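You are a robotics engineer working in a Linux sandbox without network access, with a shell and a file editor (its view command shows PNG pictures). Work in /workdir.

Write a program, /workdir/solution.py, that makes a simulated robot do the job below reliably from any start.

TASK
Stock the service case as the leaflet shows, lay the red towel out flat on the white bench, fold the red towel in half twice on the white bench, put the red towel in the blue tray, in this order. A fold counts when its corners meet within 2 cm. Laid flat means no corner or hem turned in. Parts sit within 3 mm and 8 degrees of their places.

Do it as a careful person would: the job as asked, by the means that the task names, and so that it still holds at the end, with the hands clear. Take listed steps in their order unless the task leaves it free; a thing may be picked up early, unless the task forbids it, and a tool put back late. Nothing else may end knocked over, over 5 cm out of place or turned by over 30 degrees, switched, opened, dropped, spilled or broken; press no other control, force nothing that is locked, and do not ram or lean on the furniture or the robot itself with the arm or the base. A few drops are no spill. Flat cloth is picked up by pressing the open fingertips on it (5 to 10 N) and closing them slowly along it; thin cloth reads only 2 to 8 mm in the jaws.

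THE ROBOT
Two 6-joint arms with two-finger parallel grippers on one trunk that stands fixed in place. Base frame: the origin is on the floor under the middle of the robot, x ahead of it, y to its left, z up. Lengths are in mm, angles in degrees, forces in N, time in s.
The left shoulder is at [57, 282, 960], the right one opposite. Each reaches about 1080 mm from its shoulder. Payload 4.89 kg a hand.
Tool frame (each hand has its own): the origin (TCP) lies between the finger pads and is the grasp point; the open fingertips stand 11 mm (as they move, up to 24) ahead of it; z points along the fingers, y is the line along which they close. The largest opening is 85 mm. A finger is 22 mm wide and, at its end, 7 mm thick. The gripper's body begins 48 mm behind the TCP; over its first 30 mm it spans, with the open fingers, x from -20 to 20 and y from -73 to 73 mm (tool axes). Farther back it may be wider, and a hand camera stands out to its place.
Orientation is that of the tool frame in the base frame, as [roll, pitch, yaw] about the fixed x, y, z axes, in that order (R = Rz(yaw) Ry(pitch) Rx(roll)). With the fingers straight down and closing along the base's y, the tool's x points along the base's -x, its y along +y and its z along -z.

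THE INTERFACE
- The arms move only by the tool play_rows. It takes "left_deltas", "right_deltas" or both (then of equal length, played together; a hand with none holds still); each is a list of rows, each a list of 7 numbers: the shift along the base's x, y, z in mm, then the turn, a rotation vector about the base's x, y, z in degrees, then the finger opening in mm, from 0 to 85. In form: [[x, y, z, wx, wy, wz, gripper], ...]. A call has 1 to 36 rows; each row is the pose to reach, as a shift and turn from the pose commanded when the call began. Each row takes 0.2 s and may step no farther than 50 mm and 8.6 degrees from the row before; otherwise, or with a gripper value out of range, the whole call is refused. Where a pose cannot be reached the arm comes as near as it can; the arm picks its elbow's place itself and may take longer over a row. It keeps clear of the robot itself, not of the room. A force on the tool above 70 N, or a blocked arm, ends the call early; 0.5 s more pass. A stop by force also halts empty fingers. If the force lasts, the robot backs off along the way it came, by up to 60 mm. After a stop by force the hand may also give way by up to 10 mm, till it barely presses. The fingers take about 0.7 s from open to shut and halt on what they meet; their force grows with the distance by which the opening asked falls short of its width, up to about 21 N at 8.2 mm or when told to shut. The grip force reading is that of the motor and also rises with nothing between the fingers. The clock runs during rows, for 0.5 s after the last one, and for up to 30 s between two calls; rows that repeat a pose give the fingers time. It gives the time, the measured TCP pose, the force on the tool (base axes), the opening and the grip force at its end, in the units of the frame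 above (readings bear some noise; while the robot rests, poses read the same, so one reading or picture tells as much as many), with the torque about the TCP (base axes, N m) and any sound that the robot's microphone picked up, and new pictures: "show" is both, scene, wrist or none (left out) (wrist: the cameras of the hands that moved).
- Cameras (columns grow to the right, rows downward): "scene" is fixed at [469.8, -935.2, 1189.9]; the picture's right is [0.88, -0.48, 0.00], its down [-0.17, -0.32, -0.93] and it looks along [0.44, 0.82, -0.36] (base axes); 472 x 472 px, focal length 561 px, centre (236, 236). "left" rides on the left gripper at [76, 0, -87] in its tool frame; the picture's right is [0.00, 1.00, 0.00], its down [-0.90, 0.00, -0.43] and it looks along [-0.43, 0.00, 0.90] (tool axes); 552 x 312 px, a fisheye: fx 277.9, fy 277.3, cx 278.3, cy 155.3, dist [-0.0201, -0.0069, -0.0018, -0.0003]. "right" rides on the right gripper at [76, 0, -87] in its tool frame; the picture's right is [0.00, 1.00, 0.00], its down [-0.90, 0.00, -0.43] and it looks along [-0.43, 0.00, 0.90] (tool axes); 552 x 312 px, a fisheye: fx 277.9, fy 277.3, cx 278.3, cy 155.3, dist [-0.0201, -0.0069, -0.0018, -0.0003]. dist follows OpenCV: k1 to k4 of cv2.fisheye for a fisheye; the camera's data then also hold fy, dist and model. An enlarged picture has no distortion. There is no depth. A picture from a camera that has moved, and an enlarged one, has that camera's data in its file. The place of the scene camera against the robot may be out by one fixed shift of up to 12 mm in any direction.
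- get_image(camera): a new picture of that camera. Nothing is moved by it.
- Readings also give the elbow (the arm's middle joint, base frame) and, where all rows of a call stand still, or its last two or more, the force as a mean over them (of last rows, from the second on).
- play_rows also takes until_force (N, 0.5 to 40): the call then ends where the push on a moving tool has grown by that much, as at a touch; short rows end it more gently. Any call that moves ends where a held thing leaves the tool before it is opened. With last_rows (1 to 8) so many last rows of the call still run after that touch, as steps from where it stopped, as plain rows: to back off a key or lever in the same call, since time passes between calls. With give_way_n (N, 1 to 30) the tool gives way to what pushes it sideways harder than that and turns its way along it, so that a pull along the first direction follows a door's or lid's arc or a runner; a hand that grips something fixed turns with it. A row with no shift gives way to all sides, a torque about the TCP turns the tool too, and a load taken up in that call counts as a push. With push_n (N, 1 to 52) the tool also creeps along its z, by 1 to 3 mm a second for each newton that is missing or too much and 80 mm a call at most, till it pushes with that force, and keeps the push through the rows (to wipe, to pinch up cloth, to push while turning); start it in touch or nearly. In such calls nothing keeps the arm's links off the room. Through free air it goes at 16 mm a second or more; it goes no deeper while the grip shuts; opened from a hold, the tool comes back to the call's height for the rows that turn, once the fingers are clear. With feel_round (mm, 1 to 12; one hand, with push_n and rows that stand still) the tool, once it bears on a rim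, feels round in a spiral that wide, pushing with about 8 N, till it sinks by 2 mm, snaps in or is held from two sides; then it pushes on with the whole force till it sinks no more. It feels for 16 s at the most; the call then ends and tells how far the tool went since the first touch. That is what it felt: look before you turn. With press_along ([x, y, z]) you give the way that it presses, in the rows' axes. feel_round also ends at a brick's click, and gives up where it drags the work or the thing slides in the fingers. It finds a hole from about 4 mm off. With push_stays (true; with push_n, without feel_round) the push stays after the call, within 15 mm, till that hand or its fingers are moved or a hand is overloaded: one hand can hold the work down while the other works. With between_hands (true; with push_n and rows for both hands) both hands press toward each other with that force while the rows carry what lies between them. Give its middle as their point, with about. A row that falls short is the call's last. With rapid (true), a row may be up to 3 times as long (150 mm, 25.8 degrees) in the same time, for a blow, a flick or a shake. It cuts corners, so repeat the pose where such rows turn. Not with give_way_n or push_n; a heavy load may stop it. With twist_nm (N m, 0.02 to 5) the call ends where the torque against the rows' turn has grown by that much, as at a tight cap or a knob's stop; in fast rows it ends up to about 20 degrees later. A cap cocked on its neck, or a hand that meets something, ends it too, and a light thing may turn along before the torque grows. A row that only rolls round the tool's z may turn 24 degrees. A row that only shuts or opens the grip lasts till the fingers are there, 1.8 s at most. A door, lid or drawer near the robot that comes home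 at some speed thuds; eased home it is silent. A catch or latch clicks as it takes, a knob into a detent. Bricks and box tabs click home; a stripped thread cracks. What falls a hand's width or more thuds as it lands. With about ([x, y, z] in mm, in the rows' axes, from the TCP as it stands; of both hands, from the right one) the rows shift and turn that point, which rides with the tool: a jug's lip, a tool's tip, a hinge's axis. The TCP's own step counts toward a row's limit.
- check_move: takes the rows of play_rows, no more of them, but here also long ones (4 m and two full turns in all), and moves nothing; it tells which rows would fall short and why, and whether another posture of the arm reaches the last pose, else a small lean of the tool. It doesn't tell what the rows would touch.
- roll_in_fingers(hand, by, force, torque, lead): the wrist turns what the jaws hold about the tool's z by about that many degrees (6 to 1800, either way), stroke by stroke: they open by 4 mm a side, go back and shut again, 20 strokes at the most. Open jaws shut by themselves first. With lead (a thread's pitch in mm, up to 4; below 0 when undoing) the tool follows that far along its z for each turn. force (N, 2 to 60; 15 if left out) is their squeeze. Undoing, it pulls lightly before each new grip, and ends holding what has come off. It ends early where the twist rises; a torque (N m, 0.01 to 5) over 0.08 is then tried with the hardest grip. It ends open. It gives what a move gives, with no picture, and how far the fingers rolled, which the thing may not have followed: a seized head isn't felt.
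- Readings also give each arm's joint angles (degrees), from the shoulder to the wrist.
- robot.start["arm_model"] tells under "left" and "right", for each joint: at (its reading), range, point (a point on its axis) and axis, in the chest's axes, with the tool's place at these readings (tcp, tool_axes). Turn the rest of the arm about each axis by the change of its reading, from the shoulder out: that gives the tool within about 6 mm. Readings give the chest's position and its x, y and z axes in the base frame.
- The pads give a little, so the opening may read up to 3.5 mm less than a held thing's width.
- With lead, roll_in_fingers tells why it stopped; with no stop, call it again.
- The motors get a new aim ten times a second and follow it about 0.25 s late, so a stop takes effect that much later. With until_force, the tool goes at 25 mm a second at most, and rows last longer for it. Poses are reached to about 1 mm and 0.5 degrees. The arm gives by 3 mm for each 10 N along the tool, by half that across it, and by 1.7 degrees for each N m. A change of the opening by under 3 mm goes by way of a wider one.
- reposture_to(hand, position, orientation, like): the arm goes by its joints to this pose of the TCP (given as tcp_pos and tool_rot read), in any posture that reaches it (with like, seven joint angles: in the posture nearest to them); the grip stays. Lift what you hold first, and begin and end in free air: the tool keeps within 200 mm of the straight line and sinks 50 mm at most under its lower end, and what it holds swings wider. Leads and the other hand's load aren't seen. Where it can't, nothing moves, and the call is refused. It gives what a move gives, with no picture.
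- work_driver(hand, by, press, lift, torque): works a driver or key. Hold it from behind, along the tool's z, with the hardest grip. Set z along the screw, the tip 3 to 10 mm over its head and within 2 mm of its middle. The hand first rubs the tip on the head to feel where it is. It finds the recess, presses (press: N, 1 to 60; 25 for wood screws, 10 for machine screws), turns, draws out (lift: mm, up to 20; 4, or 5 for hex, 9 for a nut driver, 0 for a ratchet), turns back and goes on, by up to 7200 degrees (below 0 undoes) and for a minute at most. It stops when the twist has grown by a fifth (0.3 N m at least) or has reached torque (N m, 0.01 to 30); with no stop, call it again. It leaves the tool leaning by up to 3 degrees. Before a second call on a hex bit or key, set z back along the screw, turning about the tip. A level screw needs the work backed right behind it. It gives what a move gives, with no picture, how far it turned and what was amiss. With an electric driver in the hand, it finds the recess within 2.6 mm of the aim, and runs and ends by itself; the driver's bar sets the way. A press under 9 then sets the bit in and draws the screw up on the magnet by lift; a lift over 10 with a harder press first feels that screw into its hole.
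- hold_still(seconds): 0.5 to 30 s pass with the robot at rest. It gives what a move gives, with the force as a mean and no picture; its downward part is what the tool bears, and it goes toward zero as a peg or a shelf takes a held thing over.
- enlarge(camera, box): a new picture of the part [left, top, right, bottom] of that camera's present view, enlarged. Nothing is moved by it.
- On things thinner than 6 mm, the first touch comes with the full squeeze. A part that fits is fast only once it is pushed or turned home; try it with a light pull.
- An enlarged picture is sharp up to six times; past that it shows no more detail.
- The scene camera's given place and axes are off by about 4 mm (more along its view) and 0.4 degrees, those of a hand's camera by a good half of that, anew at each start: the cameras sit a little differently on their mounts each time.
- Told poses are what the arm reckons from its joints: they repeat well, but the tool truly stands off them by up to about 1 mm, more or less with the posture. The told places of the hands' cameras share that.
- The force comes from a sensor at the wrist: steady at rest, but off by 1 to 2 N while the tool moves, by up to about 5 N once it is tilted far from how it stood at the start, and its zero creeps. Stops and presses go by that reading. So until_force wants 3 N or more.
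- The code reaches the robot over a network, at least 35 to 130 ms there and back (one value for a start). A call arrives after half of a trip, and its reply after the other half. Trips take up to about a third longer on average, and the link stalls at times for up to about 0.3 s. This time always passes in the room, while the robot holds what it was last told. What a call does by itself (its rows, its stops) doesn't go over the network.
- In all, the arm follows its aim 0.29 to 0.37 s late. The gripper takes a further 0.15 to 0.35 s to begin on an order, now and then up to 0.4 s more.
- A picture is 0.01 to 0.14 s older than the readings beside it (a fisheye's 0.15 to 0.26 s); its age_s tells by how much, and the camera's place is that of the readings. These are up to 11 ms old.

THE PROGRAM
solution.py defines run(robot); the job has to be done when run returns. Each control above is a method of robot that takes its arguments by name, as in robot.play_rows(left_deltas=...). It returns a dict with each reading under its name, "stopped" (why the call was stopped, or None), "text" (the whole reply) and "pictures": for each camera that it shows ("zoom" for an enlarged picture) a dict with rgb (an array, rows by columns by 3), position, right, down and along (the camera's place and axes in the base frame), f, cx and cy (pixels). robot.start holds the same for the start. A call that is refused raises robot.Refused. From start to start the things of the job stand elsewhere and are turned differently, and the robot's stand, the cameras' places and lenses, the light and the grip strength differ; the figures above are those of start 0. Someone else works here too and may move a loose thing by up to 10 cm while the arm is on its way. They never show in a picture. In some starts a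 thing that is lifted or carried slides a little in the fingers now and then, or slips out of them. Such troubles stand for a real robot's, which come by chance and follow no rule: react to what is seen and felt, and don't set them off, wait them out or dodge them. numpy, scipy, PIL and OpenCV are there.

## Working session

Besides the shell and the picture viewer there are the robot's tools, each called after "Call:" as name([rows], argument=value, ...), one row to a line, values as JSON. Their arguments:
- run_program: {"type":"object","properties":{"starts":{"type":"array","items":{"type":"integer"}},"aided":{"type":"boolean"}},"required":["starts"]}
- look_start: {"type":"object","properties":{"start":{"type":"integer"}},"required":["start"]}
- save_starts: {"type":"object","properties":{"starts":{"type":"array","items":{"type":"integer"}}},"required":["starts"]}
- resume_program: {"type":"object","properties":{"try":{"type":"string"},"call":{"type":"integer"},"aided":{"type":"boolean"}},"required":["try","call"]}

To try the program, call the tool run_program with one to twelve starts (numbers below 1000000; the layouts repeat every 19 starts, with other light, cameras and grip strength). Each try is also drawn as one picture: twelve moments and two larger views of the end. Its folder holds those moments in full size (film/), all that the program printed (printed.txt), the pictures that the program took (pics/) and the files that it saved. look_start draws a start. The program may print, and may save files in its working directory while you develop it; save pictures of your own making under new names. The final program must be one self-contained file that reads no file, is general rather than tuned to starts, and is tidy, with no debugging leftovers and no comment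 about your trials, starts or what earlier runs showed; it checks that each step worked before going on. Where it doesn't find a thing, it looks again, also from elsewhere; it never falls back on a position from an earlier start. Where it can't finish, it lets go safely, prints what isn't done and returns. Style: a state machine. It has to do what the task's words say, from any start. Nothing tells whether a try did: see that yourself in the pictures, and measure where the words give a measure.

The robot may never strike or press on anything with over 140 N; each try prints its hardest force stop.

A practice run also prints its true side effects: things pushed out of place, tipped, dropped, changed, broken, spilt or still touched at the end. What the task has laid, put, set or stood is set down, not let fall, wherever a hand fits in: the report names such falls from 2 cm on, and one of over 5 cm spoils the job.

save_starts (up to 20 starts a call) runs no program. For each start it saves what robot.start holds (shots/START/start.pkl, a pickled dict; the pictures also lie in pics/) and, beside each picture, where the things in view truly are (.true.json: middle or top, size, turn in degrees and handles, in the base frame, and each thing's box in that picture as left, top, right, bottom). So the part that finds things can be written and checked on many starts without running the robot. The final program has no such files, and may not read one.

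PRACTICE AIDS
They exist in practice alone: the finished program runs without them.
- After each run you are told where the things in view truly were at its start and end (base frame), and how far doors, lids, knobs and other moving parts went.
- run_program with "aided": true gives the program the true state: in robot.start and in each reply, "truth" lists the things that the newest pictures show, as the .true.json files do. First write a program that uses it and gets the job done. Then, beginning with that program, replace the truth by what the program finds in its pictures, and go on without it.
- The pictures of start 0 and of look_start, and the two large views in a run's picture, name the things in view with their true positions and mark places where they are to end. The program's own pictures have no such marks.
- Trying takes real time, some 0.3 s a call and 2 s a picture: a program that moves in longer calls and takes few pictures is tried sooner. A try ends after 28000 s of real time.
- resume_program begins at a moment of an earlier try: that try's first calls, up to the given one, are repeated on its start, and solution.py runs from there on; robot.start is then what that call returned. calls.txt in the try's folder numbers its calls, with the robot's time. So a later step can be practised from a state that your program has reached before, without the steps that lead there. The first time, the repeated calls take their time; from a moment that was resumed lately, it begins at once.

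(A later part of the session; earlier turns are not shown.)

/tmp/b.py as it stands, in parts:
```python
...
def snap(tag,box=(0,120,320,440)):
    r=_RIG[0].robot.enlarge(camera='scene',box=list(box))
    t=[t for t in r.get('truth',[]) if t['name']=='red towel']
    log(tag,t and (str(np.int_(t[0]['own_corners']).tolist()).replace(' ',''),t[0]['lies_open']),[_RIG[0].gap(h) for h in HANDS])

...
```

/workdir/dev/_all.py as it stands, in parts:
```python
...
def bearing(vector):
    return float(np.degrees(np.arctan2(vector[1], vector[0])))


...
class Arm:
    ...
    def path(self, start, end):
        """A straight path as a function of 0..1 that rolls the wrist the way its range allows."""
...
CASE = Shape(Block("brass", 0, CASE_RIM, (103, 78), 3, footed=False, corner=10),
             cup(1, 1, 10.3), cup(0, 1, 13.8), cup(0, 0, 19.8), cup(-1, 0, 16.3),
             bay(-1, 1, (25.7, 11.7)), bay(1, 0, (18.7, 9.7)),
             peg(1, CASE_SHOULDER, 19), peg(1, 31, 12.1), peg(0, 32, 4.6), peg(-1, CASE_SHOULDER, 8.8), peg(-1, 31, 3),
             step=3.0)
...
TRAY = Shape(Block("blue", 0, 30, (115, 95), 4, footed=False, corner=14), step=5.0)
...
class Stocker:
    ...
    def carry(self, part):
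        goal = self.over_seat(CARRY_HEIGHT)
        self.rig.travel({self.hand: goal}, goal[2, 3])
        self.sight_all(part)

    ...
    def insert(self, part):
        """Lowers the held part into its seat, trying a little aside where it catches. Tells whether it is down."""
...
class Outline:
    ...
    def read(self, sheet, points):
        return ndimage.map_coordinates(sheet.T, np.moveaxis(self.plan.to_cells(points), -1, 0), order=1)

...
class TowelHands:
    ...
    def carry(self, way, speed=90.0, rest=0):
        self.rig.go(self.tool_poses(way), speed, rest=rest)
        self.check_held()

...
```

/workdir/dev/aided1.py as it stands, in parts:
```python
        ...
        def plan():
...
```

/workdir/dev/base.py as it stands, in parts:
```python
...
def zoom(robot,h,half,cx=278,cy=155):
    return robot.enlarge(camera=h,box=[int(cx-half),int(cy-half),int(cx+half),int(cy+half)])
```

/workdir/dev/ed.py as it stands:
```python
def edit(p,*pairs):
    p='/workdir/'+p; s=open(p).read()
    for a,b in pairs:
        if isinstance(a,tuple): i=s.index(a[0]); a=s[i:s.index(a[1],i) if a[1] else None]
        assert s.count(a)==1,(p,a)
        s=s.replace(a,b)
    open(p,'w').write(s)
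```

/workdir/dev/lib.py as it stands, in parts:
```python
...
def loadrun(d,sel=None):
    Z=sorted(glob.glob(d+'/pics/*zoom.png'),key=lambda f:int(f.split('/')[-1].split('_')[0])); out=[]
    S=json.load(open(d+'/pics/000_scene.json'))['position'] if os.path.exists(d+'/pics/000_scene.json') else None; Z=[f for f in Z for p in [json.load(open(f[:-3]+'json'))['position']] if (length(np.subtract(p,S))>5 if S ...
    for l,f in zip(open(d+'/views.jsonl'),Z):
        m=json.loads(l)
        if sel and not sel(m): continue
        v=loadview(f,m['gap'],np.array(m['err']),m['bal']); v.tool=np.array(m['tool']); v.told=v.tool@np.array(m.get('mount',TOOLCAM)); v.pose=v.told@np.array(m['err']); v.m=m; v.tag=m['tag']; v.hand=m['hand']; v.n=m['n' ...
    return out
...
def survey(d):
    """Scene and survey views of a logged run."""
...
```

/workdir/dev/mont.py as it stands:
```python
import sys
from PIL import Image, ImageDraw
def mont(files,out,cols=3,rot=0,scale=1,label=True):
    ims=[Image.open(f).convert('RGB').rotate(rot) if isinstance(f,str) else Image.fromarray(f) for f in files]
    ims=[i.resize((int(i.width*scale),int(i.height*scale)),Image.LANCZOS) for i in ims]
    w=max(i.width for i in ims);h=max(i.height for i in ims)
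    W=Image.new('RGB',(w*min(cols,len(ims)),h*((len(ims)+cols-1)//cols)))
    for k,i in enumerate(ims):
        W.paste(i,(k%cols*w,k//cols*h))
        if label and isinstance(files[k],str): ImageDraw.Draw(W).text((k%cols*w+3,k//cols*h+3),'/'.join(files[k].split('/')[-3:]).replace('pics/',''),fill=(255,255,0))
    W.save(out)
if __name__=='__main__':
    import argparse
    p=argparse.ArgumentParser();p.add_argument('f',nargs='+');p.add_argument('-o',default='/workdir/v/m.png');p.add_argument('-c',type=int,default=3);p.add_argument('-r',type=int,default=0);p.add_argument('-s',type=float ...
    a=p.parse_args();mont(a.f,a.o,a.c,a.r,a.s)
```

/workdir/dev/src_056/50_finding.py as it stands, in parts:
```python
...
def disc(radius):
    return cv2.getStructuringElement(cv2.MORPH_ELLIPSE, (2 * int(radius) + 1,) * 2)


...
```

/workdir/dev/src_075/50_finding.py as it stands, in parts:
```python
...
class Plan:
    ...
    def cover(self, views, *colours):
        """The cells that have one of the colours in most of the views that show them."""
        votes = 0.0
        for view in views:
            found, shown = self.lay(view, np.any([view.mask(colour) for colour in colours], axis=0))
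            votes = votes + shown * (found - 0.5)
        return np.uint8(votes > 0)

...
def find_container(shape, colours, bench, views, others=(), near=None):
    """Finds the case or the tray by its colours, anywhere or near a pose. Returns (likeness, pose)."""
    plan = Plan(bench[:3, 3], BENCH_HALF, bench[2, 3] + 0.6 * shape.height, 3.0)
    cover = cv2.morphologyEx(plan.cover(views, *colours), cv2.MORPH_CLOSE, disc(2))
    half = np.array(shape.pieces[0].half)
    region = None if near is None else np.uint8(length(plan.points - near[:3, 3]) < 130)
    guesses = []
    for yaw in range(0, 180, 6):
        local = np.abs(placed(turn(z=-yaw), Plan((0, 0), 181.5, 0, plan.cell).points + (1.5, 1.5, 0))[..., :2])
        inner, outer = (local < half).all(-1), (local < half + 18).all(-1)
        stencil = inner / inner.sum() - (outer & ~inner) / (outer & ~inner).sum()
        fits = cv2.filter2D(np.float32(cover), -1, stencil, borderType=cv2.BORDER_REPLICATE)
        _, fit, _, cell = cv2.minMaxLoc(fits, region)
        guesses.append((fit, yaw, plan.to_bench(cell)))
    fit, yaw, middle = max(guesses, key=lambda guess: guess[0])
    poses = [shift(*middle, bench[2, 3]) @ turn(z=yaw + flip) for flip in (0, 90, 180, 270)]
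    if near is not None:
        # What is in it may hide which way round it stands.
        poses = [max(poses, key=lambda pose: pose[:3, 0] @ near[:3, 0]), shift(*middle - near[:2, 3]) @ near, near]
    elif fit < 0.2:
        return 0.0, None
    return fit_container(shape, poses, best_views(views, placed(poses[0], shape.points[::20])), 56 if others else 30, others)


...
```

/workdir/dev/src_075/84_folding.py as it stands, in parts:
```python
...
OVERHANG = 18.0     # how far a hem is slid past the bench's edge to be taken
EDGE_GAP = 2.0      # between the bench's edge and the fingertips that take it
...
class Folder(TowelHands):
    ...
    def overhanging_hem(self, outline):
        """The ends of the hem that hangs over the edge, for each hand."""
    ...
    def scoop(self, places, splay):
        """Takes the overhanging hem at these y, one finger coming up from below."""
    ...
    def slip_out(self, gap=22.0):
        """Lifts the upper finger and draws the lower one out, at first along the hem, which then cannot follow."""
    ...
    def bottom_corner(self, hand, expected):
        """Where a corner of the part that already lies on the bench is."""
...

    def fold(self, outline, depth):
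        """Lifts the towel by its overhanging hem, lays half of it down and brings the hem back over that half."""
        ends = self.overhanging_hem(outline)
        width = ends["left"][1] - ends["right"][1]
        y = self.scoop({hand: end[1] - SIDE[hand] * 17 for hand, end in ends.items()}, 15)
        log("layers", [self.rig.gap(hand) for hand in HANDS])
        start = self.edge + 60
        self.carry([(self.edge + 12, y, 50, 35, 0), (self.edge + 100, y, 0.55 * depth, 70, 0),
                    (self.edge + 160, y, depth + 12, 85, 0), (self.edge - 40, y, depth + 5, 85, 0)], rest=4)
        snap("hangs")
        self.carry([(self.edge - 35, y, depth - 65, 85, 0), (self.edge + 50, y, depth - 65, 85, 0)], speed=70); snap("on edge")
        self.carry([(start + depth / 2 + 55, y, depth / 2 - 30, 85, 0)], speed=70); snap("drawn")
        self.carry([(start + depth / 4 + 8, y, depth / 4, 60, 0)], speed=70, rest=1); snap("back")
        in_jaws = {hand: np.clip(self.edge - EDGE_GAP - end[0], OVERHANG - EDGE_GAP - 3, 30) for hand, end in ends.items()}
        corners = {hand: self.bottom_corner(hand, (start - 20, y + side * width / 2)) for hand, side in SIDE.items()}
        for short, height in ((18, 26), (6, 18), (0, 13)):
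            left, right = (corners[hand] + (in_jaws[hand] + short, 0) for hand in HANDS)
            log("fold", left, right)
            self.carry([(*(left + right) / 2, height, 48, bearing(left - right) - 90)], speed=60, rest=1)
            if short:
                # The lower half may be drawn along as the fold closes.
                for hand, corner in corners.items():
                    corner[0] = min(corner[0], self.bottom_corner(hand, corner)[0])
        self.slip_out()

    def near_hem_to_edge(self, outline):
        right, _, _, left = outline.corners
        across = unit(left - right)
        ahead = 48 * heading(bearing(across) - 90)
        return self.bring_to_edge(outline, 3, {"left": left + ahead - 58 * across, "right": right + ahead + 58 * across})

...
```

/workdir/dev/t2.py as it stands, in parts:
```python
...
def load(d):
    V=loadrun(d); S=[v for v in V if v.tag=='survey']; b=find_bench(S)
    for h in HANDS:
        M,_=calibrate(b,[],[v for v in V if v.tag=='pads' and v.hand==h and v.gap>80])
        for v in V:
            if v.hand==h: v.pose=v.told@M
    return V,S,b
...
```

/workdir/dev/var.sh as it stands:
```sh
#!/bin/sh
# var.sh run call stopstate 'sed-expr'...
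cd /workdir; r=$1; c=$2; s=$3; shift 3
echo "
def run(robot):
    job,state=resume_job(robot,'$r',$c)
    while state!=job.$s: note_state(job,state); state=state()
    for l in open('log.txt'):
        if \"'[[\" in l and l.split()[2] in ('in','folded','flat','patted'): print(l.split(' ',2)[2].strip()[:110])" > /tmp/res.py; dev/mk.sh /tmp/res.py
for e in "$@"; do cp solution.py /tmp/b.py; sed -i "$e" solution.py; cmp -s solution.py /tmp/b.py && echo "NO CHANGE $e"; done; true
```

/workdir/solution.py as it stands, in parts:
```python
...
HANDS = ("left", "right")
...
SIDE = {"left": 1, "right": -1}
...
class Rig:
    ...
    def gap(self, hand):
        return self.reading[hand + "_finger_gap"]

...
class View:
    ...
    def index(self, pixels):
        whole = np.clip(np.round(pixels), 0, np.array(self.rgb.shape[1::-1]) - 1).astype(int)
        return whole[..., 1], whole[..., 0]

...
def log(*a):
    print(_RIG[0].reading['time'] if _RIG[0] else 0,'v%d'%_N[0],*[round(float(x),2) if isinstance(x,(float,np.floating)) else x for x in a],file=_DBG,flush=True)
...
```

View /workdir/v/m.png

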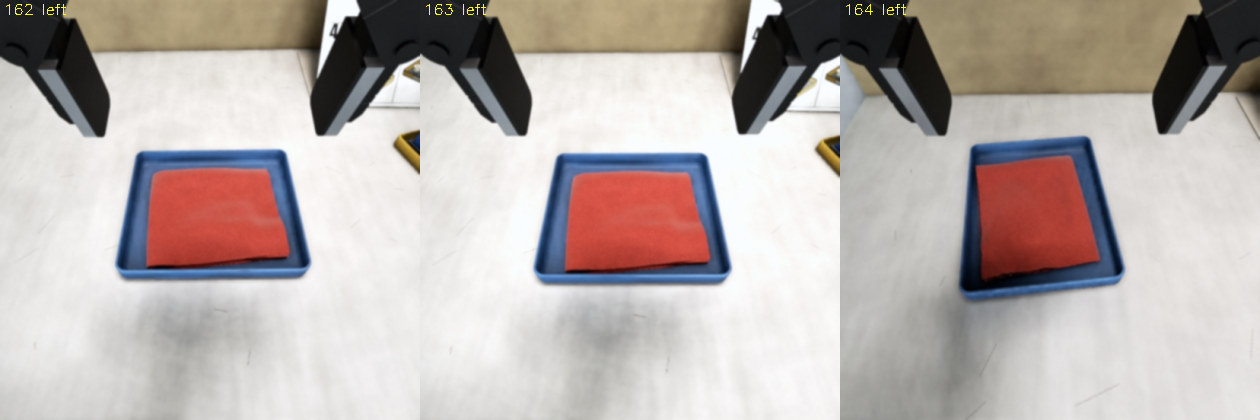

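```bash
cd /workdir && cat > dev/trayv.py <<'E'
import sys; sys.path.insert(0,'dev')
from lib import *
from multiprocessing import Pool
def job(d):
    sc,S=survey(d[5:]); out=[]
    m,p=find_container(TRAY,("blue",),sc.bench,S); out.append('%.2f(%d,%d,%d)'%(m,*p[:2,3],bearing(p[:3,0])%180))
    m,p=find_container(CASE,("black","brass"),sc.bench,S); out.append('C%.2f(%d,%d,%d)'%(m,*p[:2,3],bearing(p[:3,0])))
    for v in loadrun(d,lambda m:m['by'][0]=='sight' and m['by'][1] in('holds_towel','return_tray','slide_to'))[-3:]:
        m,p=find_container(TRAY,("blue",),sc.bench,[v]); out.append('%.2f(%d,%d,%d)'%(m,*p[:2,3],bearing(p[:3,0])%180))
    return d[5:],out
with Pool(4) as P:
    for d,o in P.map(job,sorted(glob.glob('runs/075_*'))): print(d,*o)
E
nproc; python3 dev/trayv.py; python3 - <<'E'
exec(open('dev/ed.py').read())
edit('src/50_finding.py',('cover = cv2.morphologyEx(plan.cover(views, *colours), cv2.MORPH_CLOSE, disc(2))\n    half','cover = ndimage.binary_fill_holes(cv2.morphologyEx(plan.cover(views, *colours), cv2.MORPH_CLOSE, disc(2)))\n    half'))
E
python3 dev/trayv.py
```

```text
2
075_start76 0.75(1086,404,72) C0.83(960,-313,-79) 0.64(853,29,89) 0.65(852,30,89) 0.68(1085,408,73)
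075_start77 0.67(1106,301,95) C0.86(913,-401,98) 0.57(854,29,89) 0.63(851,29,90) 0.62(1100,301,94)
075_start80 0.69(987,341,82) C0.86(973,-327,-90) 0.64(851,31,90) 0.63(852,31,90) 0.63(988,345,82)
075_start84 0.67(995,431,84) C0.85(955,-263,82) 0.65(846,50,90) 0.61(850,50,90) 0.65(991,430,85)
075_start85 0.75(1049,265,73) C0.87(943,-305,-176) 0.64(854,30,90) 0.66(854,29,90) 0.67(1048,265,73)
075_start86 0.70(1099,251,121) C0.79(877,-457,-14) 0.64(852,28,90) 0.66(852,28,90) 0.74(1098,250,121)
075_start87 0.69(971,113,79) C0.85(927,-349,-67) 0.65(856,30,90) 0.61(860,30,90) 0.66(970,111,78)
075_start88 0.70(1061,198,70) C0.81(955,-475,-85) 0.67(849,29,89) 0.65(853,29,89) 0.70(1056,200,70)
075_start89 0.73(1049,383,104) C0.84(936,-230,174) 0.57(850,59,90) 0.63(851,59,90) 0.69(1048,385,104)
075_start91 0.70(1008,192,97) C0.87(936,-392,-74) 0.55(1017,213,3) 0.66(1015,212,5) 0.64(1008,191,95)
075_start76 0.75(1086,404,72) C0.83(960,-313,-79) 0.64(853,29,89) 0.65(852,30,89) 0.69(1085,408,73)
075_start77 0.67(1106,301,95) C0.86(913,-401,98) 0.57(854,29,89) 0.63(851,29,90) 0.62(1100,301,94)
075_start80 0.69(987,341,82) C0.86(973,-327,-90) 0.64(851,31,90) 0.63(852,31,90) 0.61(987,343,82)
075_start84 0.67(995,431,84) C0.85(955,-263,82) 0.65(846,50,90) 0.66(846,50,90) 0.65(995,430,85)
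075_start85 0.75(1049,265,73) C0.87(943,-305,-176) 0.63(858,29,90) 0.66(854,29,90) 0.67(1048,265,73)
075_start86 0.70(1099,251,121) C0.79(877,-457,-14) 0.63(852,31,90) 0.66(852,28,90) 0.75(1098,250,121)
075_start87 0.69(971,113,79) C0.85(927,-349,-67) 0.64(856,30,90) 0.64(856,30,90) 0.66(970,111,78)
075_start88 0.70(1061,198,70) C0.81(955,-475,-85) 0.67(849,29,89) 0.65(853,29,89) 0.67(1060,198,70)
075_start89 0.73(1049,383,104) C0.84(936,-230,174) 0.57(850,59,90) 0.63(851,59,90) 0.69(1048,385,104)
075_start91 0.70(1008,192,97) C0.87(936,-392,-74) 0.59(1015,213,5) 0.60(1015,214,5) 0.64(1008,191,95)
```

```bash
cd /workdir && python3 - <<'E'
import sys; sys.path.insert(0,'dev')
from lib import *
sc,S=survey('075_start91')
for v in loadrun('runs/075_start91',lambda m:m['n'] in(162,163)):
    m,p=find_container(TRAY,("blue",),sc.bench,[v]); print('%.2f(%d,%d,%d)'%(m,*p[:2,3],bearing(p[:3,0])%180))
E
python3 - <<'E'
exec(open('/workdir/dev/ed.py').read())
edit('/workdir/src/84_folding.py',
('''        self.carry([(start + depth / 4 + 8, y, depth / 4, 60, 0)], speed=70, rest=1); snap("back")
''','''        self.carry([(start + 0.3 * depth, y, 0.4 * depth - 5, 70, 0)], speed=70, rest=1); snap("back0")
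        self.carry([(start + 40, y, 70, 60, 0)], speed=70, rest=1); snap("back")
'''),
('''bearing(left - right) - 90)], speed=60, rest=1)
''','''bearing(left - right) - 90)], speed=60, rest=1); snap("close")
'''))
E
cd /workdir; dev/var.sh 075_start84 402 check_towel
```

```text
0.63(849,28,89)
0.66(850,28,89)
Traceback (most recent call last):
  File "<stdin>", line 2, in <module>
  File "<string>", line 2, in edit
FileNotFoundError: [Errno 2] No such file or directory: '/workdir//workdir/src/84_folding.py'
```

Call:
resume_program(try="075_start84", call=402, aided=true)

```text
start 84: the program ran to its end; ended at 681 s after 31 calls; force stops 0; side effects: none; picture: runs/076_start84/film.png
truly, at the start (base frame, mm): service case middle [956.0, -264.0, 756.0], turned 83.0 degrees; belt carton middle [857.0, -3.0, 775.0], turned -86.0 degrees; rod oil bottle middle [663.0, -467.0, 778.0], turned -65.0 degrees; swab tube middle [788.0, -216.0, 781.0], turned -106.0 degrees; spare feed motor middle [798.0, -31.0, 769.0], turned -167.0 degrees; grease pot middle [724.0, -243.0, 758.0], turned 128.0 degrees; fuse carton middle [978.0, -431.0, 760.0], turned 169.0 degrees; flanged idler middle [709.0, -399.0, 749.0], turned 109.0 degrees; idler spring middle [616.0, -469.0, 761.0], turned -134.0 degrees; small tape roll middle [664.0, -83.0, 749.0], turned -78.0 degrees; red towel middle [717.0, 402.0, 759.0], its own corners [[696.0, 431.0, 741.0], [645.0, 311.0, 741.0], [715.0, 321.0, 767.0], [818.0, 500.0, 741.0]], 28% lying open; white bench top [945.0, 50.0, 740.0], turned -90.0 degrees; blue tray top [994.0, 432.0, 744.0], turned -95.0 degrees; spring stand middle [655.0, -375.0, 749.0], turned 0.0 degrees
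truly, at the end (base frame, mm): service case middle [956.0, -264.0, 756.0], turned 83.0 degrees; belt carton middle [902.0, -321.0, 780.0], turned -97.0 degrees; rod oil bottle middle [909.0, -258.0, 783.0], turned 4.0 degrees; swab tube middle [917.0, -195.0, 786.0], turned -101.0 degrees; spare feed motor middle [949.0, -327.0, 774.0], turned 174.0 degrees; grease pot middle [956.0, -264.0, 763.0], turned 82.0 degrees; fuse carton middle [964.0, -200.0, 765.0], turned -96.0 degrees; flanged idler middle [995.0, -333.0, 766.0], turned 105.0 degrees; idler spring middle [1003.0, -270.0, 766.0], turned -114.0 degrees; small tape roll middle [1011.0, -206.0, 766.0], turned -95.0 degrees; red towel middle [703.0, 53.0, 742.0], its own corners [[634.0, -123.0, 741.0], [631.0, 228.0, 741.0], [631.0, 229.0, 743.0], [635.0, -125.0, 742.0]], 51% lying open; white bench top [945.0, 50.0, 740.0], turned -90.0 degrees; blue tray top [994.0, 432.0, 744.0], turned -95.0 degrees; spring stand middle [655.0, -375.0, 749.0], turned 0.0 degrees; blue tray middle [994.0, 432.0, 755.0], turned -95.0 degrees
```

```bash
cd /workdir; cut -c1-210 runs/076_start84/log.txt; ls runs/076_start84/pics | grep png | tr '\n' ' '
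```

```text
626.9 v0 STATE fold_once call 402
653.1 v2 layers [2.0, 2.0]
661.8 v2 hangs ('[[559,-122,750],[578,227,754],[558,229,1047],[558,-126,1045]]', 0.1) [2.0, 1.6]
664.9 v2 on edge ('[[592,-123,691],[604,228,692],[648,229,980],[648,-125,980]]', 0.22) [2.0, 1.6]
669.0 v2 drawn ('[[639,-122,741],[641,227,741],[858,229,870],[859,-125,870]]', 0.76) [2.0, 1.6]
671.9 v2 back ('[[640,-122,741],[641,227,741],[732,229,826],[732,-125,825]]', 0.56) [2.0, 2.0]
671.9 v4 fold [674.8 226. ] [ 676.8 -121.9]
674.6 v6 fold [655.8 226. ] [ 659.8 -121.9]
676.0 v8 fold [648.8 226. ] [ 653.8 -121.9]
444_zoom.png 452_zoom.png 453_zoom.png 459_zoom.png 462_zoom.png 464_zoom.png 466_zoom.png 467_zoom.png 468_zoom.png 470_zoom.png 471_zoom.png 473_zoom.png 474_zoom.png 
```

```bash
cd /workdir && python3 - <<'E'
exec(open('/workdir/dev/ed.py').read())
edit('src/84_folding.py',
('''        self.carry([(start + depth / 4 + 8, y, depth / 4, 60, 0)], speed=70, rest=1); snap("back")
''','''        self.carry([(start + 0.3 * depth, y, 0.4 * depth - 5, 70, 0)], speed=70, rest=1); snap("back0", (20,230,170,340))
        self.carry([(start + 40, y, 70, 60, 0)], speed=70, rest=1); snap("back", (20,230,170,340))
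'''),
('''bearing(left - right) - 90)], speed=60, rest=1)
''','''bearing(left - right) - 90)], speed=60, rest=1); snap("close", (20,230,170,340))
'''))
E
dev/var.sh 075_start84 402 check_towel
```

```text
(no output)
```

Call:
resume_program(try="075_start84", call=402, aided=true)

```text
start 84: the program ran to its end; ended at 682 s after 36 calls; force stops 0; side effects: none; picture: runs/077_start84/film.png
truly, at the start (base frame, mm): service case middle [956.0, -264.0, 756.0], turned 83.0 degrees; belt carton middle [857.0, -3.0, 775.0], turned -86.0 degrees; rod oil bottle middle [663.0, -467.0, 778.0], turned -65.0 degrees; swab tube middle [788.0, -216.0, 781.0], turned -106.0 degrees; spare feed motor middle [798.0, -31.0, 769.0], turned -167.0 degrees; grease pot middle [724.0, -243.0, 758.0], turned 128.0 degrees; fuse carton middle [978.0, -431.0, 760.0], turned 169.0 degrees; flanged idler middle [709.0, -399.0, 749.0], turned 109.0 degrees; idler spring middle [616.0, -469.0, 761.0], turned -134.0 degrees; small tape roll middle [664.0, -83.0, 749.0], turned -78.0 degrees; red towel middle [717.0, 402.0, 759.0], its own corners [[696.0, 431.0, 741.0], [645.0, 311.0, 741.0], [715.0, 321.0, 767.0], [818.0, 500.0, 741.0]], 28% lying open; white bench top [945.0, 50.0, 740.0], turned -90.0 degrees; blue tray top [994.0, 432.0, 744.0], turned -95.0 degrees; spring stand middle [655.0, -375.0, 749.0], turned 0.0 degrees
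truly, at the end (base frame, mm): service case middle [956.0, -264.0, 756.0], turned 83.0 degrees; belt carton middle [902.0, -321.0, 780.0], turned -97.0 degrees; rod oil bottle middle [909.0, -258.0, 783.0], turned 4.0 degrees; swab tube middle [917.0, -195.0, 786.0], turned -101.0 degrees; spare feed motor middle [949.0, -327.0, 774.0], turned 174.0 degrees; grease pot middle [956.0, -264.0, 763.0], turned 82.0 degrees; fuse carton middle [964.0, -200.0, 765.0], turned -96.0 degrees; flanged idler middle [995.0, -333.0, 766.0], turned 105.0 degrees; idler spring middle [1003.0, -270.0, 766.0], turned -114.0 degrees; small tape roll middle [1011.0, -206.0, 766.0], turned -95.0 degrees; red towel middle [709.0, 52.0, 742.0], its own corners [[639.0, -122.0, 741.0], [637.0, 227.0, 741.0], [636.0, 229.0, 743.0], [639.0, -125.0, 742.0]], 52% lying open; white bench top [945.0, 50.0, 740.0], turned -90.0 degrees; blue tray top [994.0, 432.0, 744.0], turned -95.0 degrees; spring stand middle [655.0, -375.0, 749.0], turned 0.0 degrees; blue tray middle [994.0, 432.0, 755.0], turned -95.0 degrees
```

```bash
cd /workdir; cut -c1-210 runs/077_start84/log.txt; python3 - <<'E'
import glob,json,sys
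sys.path.insert(0,'dev')
from mont import mont
from PIL import Image
import numpy as np
Z=sorted(glob.glob('runs/077_start84/pics/*zoom.png'))
S=[f for f in Z if json.load(open(f[:-3]+'json'))['position'][1]<-800][-5:]
H=[f for f in Z if json.load(open(f[:-3]+'json'))['position'][1]>-800][-6:-3]
mont([np.array(Image.open(f).convert('RGB').resize((330,260))) for f in S+H],'v/m.png',4)
E
```

```text
626.9 v0 STATE fold_once call 402
653.0 v2 layers [2.0, 2.0]
661.8 v2 hangs ('[[559,-121,750],[582,228,755],[558,230,1047],[558,-125,1045]]', 0.1) [2.0, 2.0]
664.9 v2 on edge ('[[592,-123,691],[604,228,692],[648,230,979],[649,-125,979]]', 0.22) [2.0, 2.0]
669.0 v2 drawn ('[[639,-122,741],[640,227,741],[858,229,870],[858,-126,870]]', 0.77) [2.0, 2.0]
671.7 v2 back0 ('[[639,-122,741],[640,227,741],[741,230,865],[741,-125,865]]', 0.56) [2.0, 2.0]
673.6 v2 back ('[[639,-122,741],[640,227,741],[692,230,823],[692,-126,823]]', 0.51) [2.0, 2.0]
673.6 v4 fold [672.8 226. ] [ 676.8 -122.2]
675.6 v4 close ('[[639,-122,741],[640,227,741],[663,230,776],[667,-125,777]]', 0.51) [2.0, 2.0]
675.6 v6 fold [660.8 226. ] [ 664.8 -122.2]
677.0 v6 close ('[[639,-122,741],[640,227,741],[651,230,769],[654,-125,769]]', 0.51) [2.0, 2.0]
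677.0 v8 fold [653.8 226. ] [ 657.8 -122.2]
678.3 v8 close ('[[639,-122,741],[637,227,741],[644,229,764],[648,-125,764]]', 0.52) [2.0, 2.0]
```

View /workdir/v/m.png

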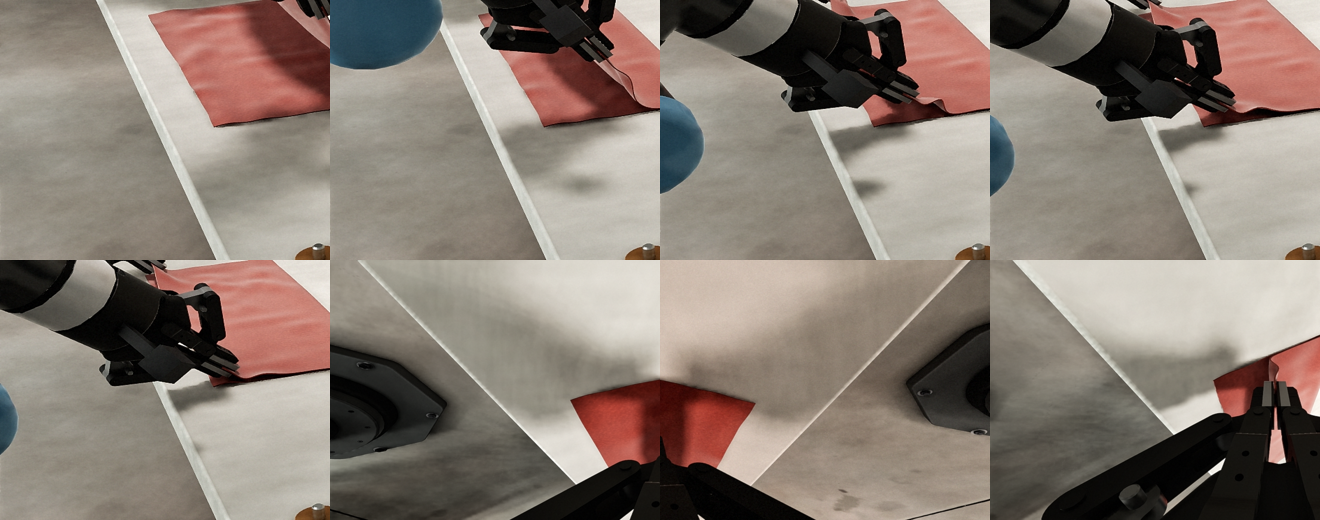

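```bash
cd /workdir && python3 - <<'E'
exec(open('/workdir/dev/ed.py').read())
edit('src/84_folding.py',
('(start + 40, y, 70, 60, 0)','(start + 28, y, 75, 60, 0)'),
('((18, 26), (6, 18), (0, 13))','((8, 36), (2, 20), (-1, 13))'))
E
dev/var.sh 075_start84 402 return_tray
```

```text
(no output)
```

Call:
resume_program(try="075_start84", call=402, aided=true)

```text
start 84: the program ran to its end; ended at 861 s after 123 calls; force stops 0; side effects: none; picture: runs/078_start84/film.png
truly, at the start (base frame, mm): service case middle [956.0, -264.0, 756.0], turned 83.0 degrees; belt carton middle [857.0, -3.0, 775.0], turned -86.0 degrees; rod oil bottle middle [663.0, -467.0, 778.0], turned -65.0 degrees; swab tube middle [788.0, -216.0, 781.0], turned -106.0 degrees; spare feed motor middle [798.0, -31.0, 769.0], turned -167.0 degrees; grease pot middle [724.0, -243.0, 758.0], turned 128.0 degrees; fuse carton middle [978.0, -431.0, 760.0], turned 169.0 degrees; flanged idler middle [709.0, -399.0, 749.0], turned 109.0 degrees; idler spring middle [616.0, -469.0, 761.0], turned -134.0 degrees; small tape roll middle [664.0, -83.0, 749.0], turned -78.0 degrees; red towel middle [717.0, 402.0, 759.0], its own corners [[696.0, 431.0, 741.0], [645.0, 311.0, 741.0], [715.0, 321.0, 767.0], [818.0, 500.0, 741.0]], 28% lying open; white bench top [945.0, 50.0, 740.0], turned -90.0 degrees; blue tray top [994.0, 432.0, 744.0], turned -95.0 degrees; spring stand middle [655.0, -375.0, 749.0], turned 0.0 degrees
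truly, at the end (base frame, mm): service case middle [956.0, -264.0, 756.0], turned 83.0 degrees; belt carton middle [902.0, -321.0, 780.0], turned -97.0 degrees; rod oil bottle middle [909.0, -258.0, 783.0], turned 4.0 degrees; swab tube middle [917.0, -195.0, 786.0], turned -101.0 degrees; spare feed motor middle [949.0, -327.0, 774.0], turned 174.0 degrees; grease pot middle [956.0, -264.0, 763.0], turned 82.0 degrees; fuse carton middle [964.0, -200.0, 765.0], turned -96.0 degrees; flanged idler middle [995.0, -333.0, 766.0], turned 105.0 degrees; idler spring middle [1003.0, -270.0, 766.0], turned -114.0 degrees; small tape roll middle [1011.0, -206.0, 766.0], turned -95.0 degrees; red towel middle [844.0, 52.0, 751.0], its own corners [[782.0, -34.0, 761.0], [780.0, -29.0, 759.0], [778.0, -30.0, 753.0], [780.0, -34.0, 765.0]], 26% lying open; white bench top [945.0, 50.0, 740.0], turned -90.0 degrees; blue tray top [857.0, 52.0, 744.0], turned -90.0 degrees; blue tray middle [857.0, 52.0, 755.0], turned -90.0 degrees; spring stand middle [655.0, -375.0, 749.0], turned 0.0 degrees
folded ('[[640,-121,741],[637,228,741],[635,231,743],[638,-124,743]]', 0.52) [7.6, 7.6]
folded ('[[639,131,744],[643,131,743],[642,134,741],[637,133,746]]', 0.26) [7.2, 7.2]
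in tray ('[[782,-34,761],[780,-29,759],[778,-30,753],[780,-34,765]]', 0.26) [18.0, 18.4]
```

```bash
cd /workdir; grep -v "STATE\| tray " runs/078_start84/log.txt | cut -c1-170
```

```text
653.1 v2 layers [2.0, 2.0]
661.8 v2 hangs ('[[557,-121,751],[580,228,755],[558,229,1048],[558,-124,1046]]', 0.1) [2.0, 1.6]
664.9 v2 on edge ('[[592,-123,692],[604,228,692],[648,229,981],[648,-124,981]]', 0.23) [2.0, 1.6]
669.2 v2 drawn ('[[640,-121,741],[640,228,741],[858,229,871],[858,-123,871]]', 0.76) [2.0, 1.6]
671.9 v2 back0 ('[[640,-121,741],[640,228,741],[741,229,866],[741,-124,865]]', 0.57) [2.0, 1.6]
674.0 v2 back ('[[640,-121,741],[640,228,741],[680,230,830],[679,-124,829]]', 0.51) [2.0, 1.6]
674.0 v4 fold [664.8 228. ] [ 666.8 -121.3]
676.0 v4 close ('[[640,-121,741],[640,228,741],[654,231,789],[656,-123,788]]', 0.51) [2.0, 1.6]
676.0 v6 fold [657.8 228. ] [ 659.8 -121.3]
677.5 v6 close ('[[640,-121,741],[640,228,741],[647,231,772],[649,-122,772]]', 0.52) [2.0, 1.6]
677.5 v8 fold [653.8 228. ] [ 656.8 -121.3]
678.8 v8 close ('[[640,-121,741],[637,228,741],[643,230,765],[645,-123,765]]', 0.52) [2.0, 1.6]
687.5 v12 folded ('[[640,-121,741],[637,228,741],[635,231,743],[638,-124,743]]', 0.52) [7.6, 7.6]
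687.5 v12 outline 51.24 [142.7 355.5 142.  350.9] [3.7 0.3 1.  0.7] [0.  0.  0.  1.3] 2.08 [-2.3  3.1] [ 639.8 -122.1  782.4 -124.4  779.5  231.1  637.5  228.9]
723.9 v14 layers [2.8, 2.8]
733.5 v14 hangs ('[[557,118,1113],[545,112,760],[575,128,759],[558,121,1115]]', 0.05) [2.4, 2.4]
736.6 v14 on edge ('[[647,118,1048],[577,123,705],[589,131,700],[648,120,1051]]', 0.11) [2.4, 2.4]
741.5 v14 drawn ('[[890,117,905],[643,131,743],[642,134,741],[891,120,908]]', 0.38) [2.4, 2.4]
744.5 v14 back0 ('[[760,118,893],[643,131,743],[642,134,741],[760,121,896]]', 0.28) [2.4, 2.4]
747.0 v14 back ('[[678,118,830],[643,131,743],[642,134,741],[678,120,833]]', 0.27) [2.4, 2.4]
747.0 v16 fold [668.8 134.2] [662.8 -13.6]
749.0 v16 close ('[[656,129,789],[643,131,743],[642,134,741],[655,131,792]]', 0.26) [2.4, 2.4]
749.0 v18 fold [662.8 134.2] [656.8 -13.6]
750.5 v18 close ('[[651,129,772],[643,131,743],[642,134,741],[649,131,775]]', 0.26) [2.4, 2.4]
750.5 v20 fold [659.8 134.2] [653.8 -13.6]
751.7 v20 close ('[[648,129,766],[643,131,743],[642,134,741],[647,131,769]]', 0.26) [2.4, 2.4]
760.5 v24 folded ('[[639,131,744],[643,131,743],[642,134,741],[637,133,746]]', 0.26) [7.2, 7.2]
760.5 v24 outline 26.65 [178.  141.8 176.9 145.3] [0.9 4.  3.6 2.2] [0. 0. 0. 0.] 0.2 [-0.3  0.9] [634.8 -12.6 812.7 -17.9 817.7 123.8 641.  132.6]
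789.9 v26 ready ('[[584,-33,743],[584,-29,741],[581,-30,736],[583,-34,745]]', 0.26) [8.0, 7.2]
833.5 v30 layers [6.8, 4.8]
840.3 v30 over ('[[918,-34,942],[917,-30,943],[915,-31,946],[919,-36,945]]', 0.06) [5.2, 4.4]
846.1 v30 down ('[[789,-33,771],[788,-29,771],[786,-29,772],[788,-35,774]]', 0.24) [5.2, 4.4]
```

```bash
cd /workdir && grep " tray " runs/078_start84/log.txt | cut -c1-170; python3 - <<'E'
import glob,json,sys
sys.path.insert(0,'dev')
from mont import mont
from PIL import Image
import numpy as np
Z=sorted(glob.glob('runs/078_start84/pics/*zoom.png'))
S=[f for f in Z if json.load(open(f[:-3]+'json'))['position'][1]<-800][-2:]
H=[f for f in Z if json.load(open(f[:-3]+'json'))['position'][1]>-800][-1:]
def c(f):
    im=Image.open(f).convert('RGB'); W,Hh=im.size
    return np.array(im.crop((.25*W,.3*Hh,.8*W,.7*Hh)).resize((550,400),Image.LANCZOS))
mont([c(f) for f in S]+[np.array(Image.open(f).convert('RGB').rotate(180).resize((400,400))) for f in H],'v/m.png',3)
E
for s in 76 77 80 84 85 86 87 88 89 91; do grep -B1 -A5 "STATE fill_tray" runs/075_start$s/log.txt | grep " tray 0" | awk '{printf "%s %s %s   ", $5,$6,$7}'; echo; done
```

```text
797.1 v27 tray 0.59 (array([994.4, 431.7]), -96)
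797.1 v27 tray grasp 0 50 left 1 1
818.4 v28 tray 0.63 (array([854.5,  52.5]), 89)
849.6 v30 in tray ('[[782,-34,761],[780,-29,759],[778,-30,753],[780,-34,765]]', 0.26) [18.0, 18.4]
860.8 v31 tray 0.67 (array([855.2,  52.6]), -90)
860.8 v31 in tray [-92.  -80.3] [90.3 73.9] 25842.0
(array([852.6, 29.7]), 89)   (array([853. , 29.9]),   
(array([849.9, 29.9]), -89)   (array([854.9, 29.5]), 89)   
(array([852. , 28.5]),   (array([851.9, 31.1]), 90)   
(array([847.1, 50.4]), -89)   (array([846.9, 50.2]), 90)   
(array([855.1, 29.3]), 90)   (array([854.8, 30.4]), 90)   
(array([852.5, 30.4]), -89)   (array([852.6, 28.8]), 90)   
(array([857. , 30.2]),   (array([856.5, 30. ]),   
(array([849.6, 29.6]), -90)   (array([850. , 29.2]),   
(array([849.7, 57.9]), -89)   (array([851. , 59.6]),   
(array([849.6, 30.7]), 90)   (array([853.8, 30.6]), -89)   
```

View /workdir/v/m.png

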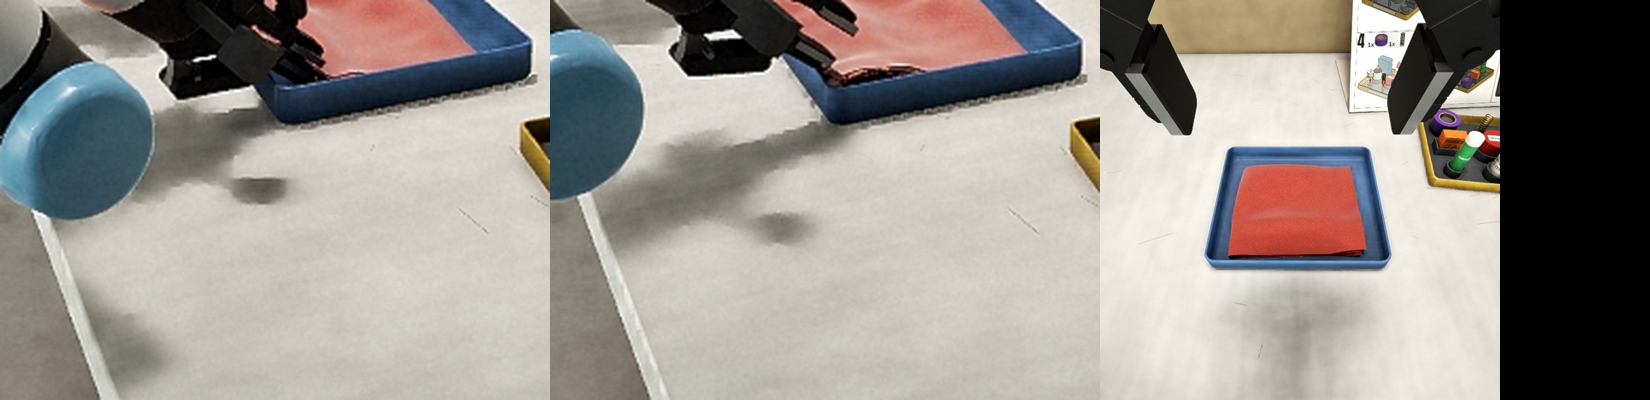

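```bash
cd /workdir && python3 - <<'E'
import re
s=open('src/84_folding.py').read()
a=s.index('    def fold(self, outline, depth):'); b=s.index('    def near_hem_to_edge')
s=s[:a]+'''    def fold(self, outline, depth):
        """Lifts the towel by its overhanging hem, lays half of it down and brings the hem back over that half.

        The lower half is drawn up over the bench's edge, so that its corners cannot turn under.
        """
        edge, ends = self.edge, self.overhanging_hem(outline)
        width = ends["left"][1] - ends["right"][1]
        y = self.scoop({hand: end[1] - SIDE[hand] * 17 for hand, end in ends.items()}, 15)
        log("layers", [self.rig.gap(hand) for hand in HANDS])
        self.carry([(edge + 12, y, 50, 35, 0), (edge + 100, y, 0.55 * depth, 70, 0),
                    (edge + 160, y, depth + 12, 85, 0), (edge - 40, y, depth + 5, 85, 0)], rest=4)
        self.carry([(edge - 35, y, depth - 65, 85, 0), (edge + 50, y, depth - 65, 85, 0),
                    (edge + 115 + depth / 2, y, depth / 2 - 30, 85, 0)], speed=70)
        self.carry([(edge + 60 + 0.3 * depth, y, 0.4 * depth - 5, 70, 0), (edge + 94, y, 72, 60, 0)], speed=70, rest=1)
        snap("back")
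        in_jaws = {hand: np.clip(edge - EDGE_GAP - end[0], OVERHANG - EDGE_GAP - 3, 30) for hand, end in ends.items()}
        corners = {hand: self.bottom_corner(hand, (edge + 40, y + side * width / 2)) for hand, side in SIDE.items()}
        for short, height in ((12, 32), (3, 19), (-1, 13)):
            left, right = (corners[hand] + (in_jaws[hand] + short, 0) for hand in HANDS)
            log("fold", left, right)
            self.carry([(*(left + right) / 2, height, 48, bearing(left - right) - 90)], speed=60, rest=1)
            if short > 0:
                # The lower half may be drawn along as the fold closes.
                for hand, corner in corners.items():
                    corner[0] = min(corner[0], self.bottom_corner(hand, corner)[0])
        self.slip_out()

'''+s[b:]
open('src/84_folding.py','w').write(s)
E
cat dev/final.py; python3 dev/final.py; python3 dev/names.py solution.py; wc solution.py; grep -n "log(\|snap(\|note_state\|open(" solution.py; cp solution.py dev/final_v3.py; cp -r src dev/src_079
```

```text
"""Builds the final solution.py from src/ without the development calls."""
import ast, glob, re, sys
src = "".join(open(f).read() for f in sorted(glob.glob('/workdir/src/*.py')))
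DEV = {'log', 'snap', 'note_state'}
tree = ast.parse(src)
lines = src.split('\n')
cuts = []
for node in ast.walk(tree):
    dev = (isinstance(node, ast.Expr) and isinstance(node.value, ast.Call) and isinstance(node.value.func, ast.Name) and node.value.func.id in DEV) or \
          (isinstance(node, ast.Assign) and isinstance(node.targets[0], ast.Name) and node.targets[0].id == 'note')
    if dev:
        assert node.lineno == node.end_lineno, lines[node.lineno - 1]
        cuts.append((node.lineno - 1, node.col_offset, node.end_col_offset))
for i, a, b in sorted(cuts, reverse=True):
    l = lines[i][:a] + lines[i][b:]
    lines[i] = l
for i in {c[0] for c in cuts}:
    l = re.sub(r'[; ]+$', '', lines[i])
    lines[i] = l if l.strip() else None
out = '\n'.join(l for l in lines if l is not None).rstrip() + '\n'
ast.parse(out)
for word in ('log(', 'snap(', 'true_', 'truth', 'open(', 'note_state'):
    hits = [l for l in out.split('\n') if re.search(r'(?<![a-z_])' + re.escape(word), l)]
    assert not hits, hits
open(sys.argv[1] if len(sys.argv) > 1 else '/workdir/solution.py', 'w').write(out)
print(len(out.split('\n')), 'lines; longest', max(map(len, out.split('\n'))))
2320 lines; longest 132
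unused __init__ chest
unused move leg
unused move at
unused move opening
unused align k
unused sweep offset
unused sweep x
unused sweep lean
unused obstacles foot
unused choose_grasp round_part
unused choose_grasp round_seat
unused inspect spot
unused inspect others
unused __init__ way
unused slide first
unused tool_poses hold
unused scoop lower_finger_at
unused slip_out pose
unused fold width
unused fold_second end
unused take_far_corner least_quality
once __post_init__
  2319  13766 117160 solution.py
1547:    def is_mostly_open(self):
1832:    def lay_open(self):
2199:        if self.smoothings > 6 or not self.outline.is_mostly_open():
2230:        self.spreader.lay_open()
2255:        if progress == FLAT and self.outline.is_mostly_open():
```

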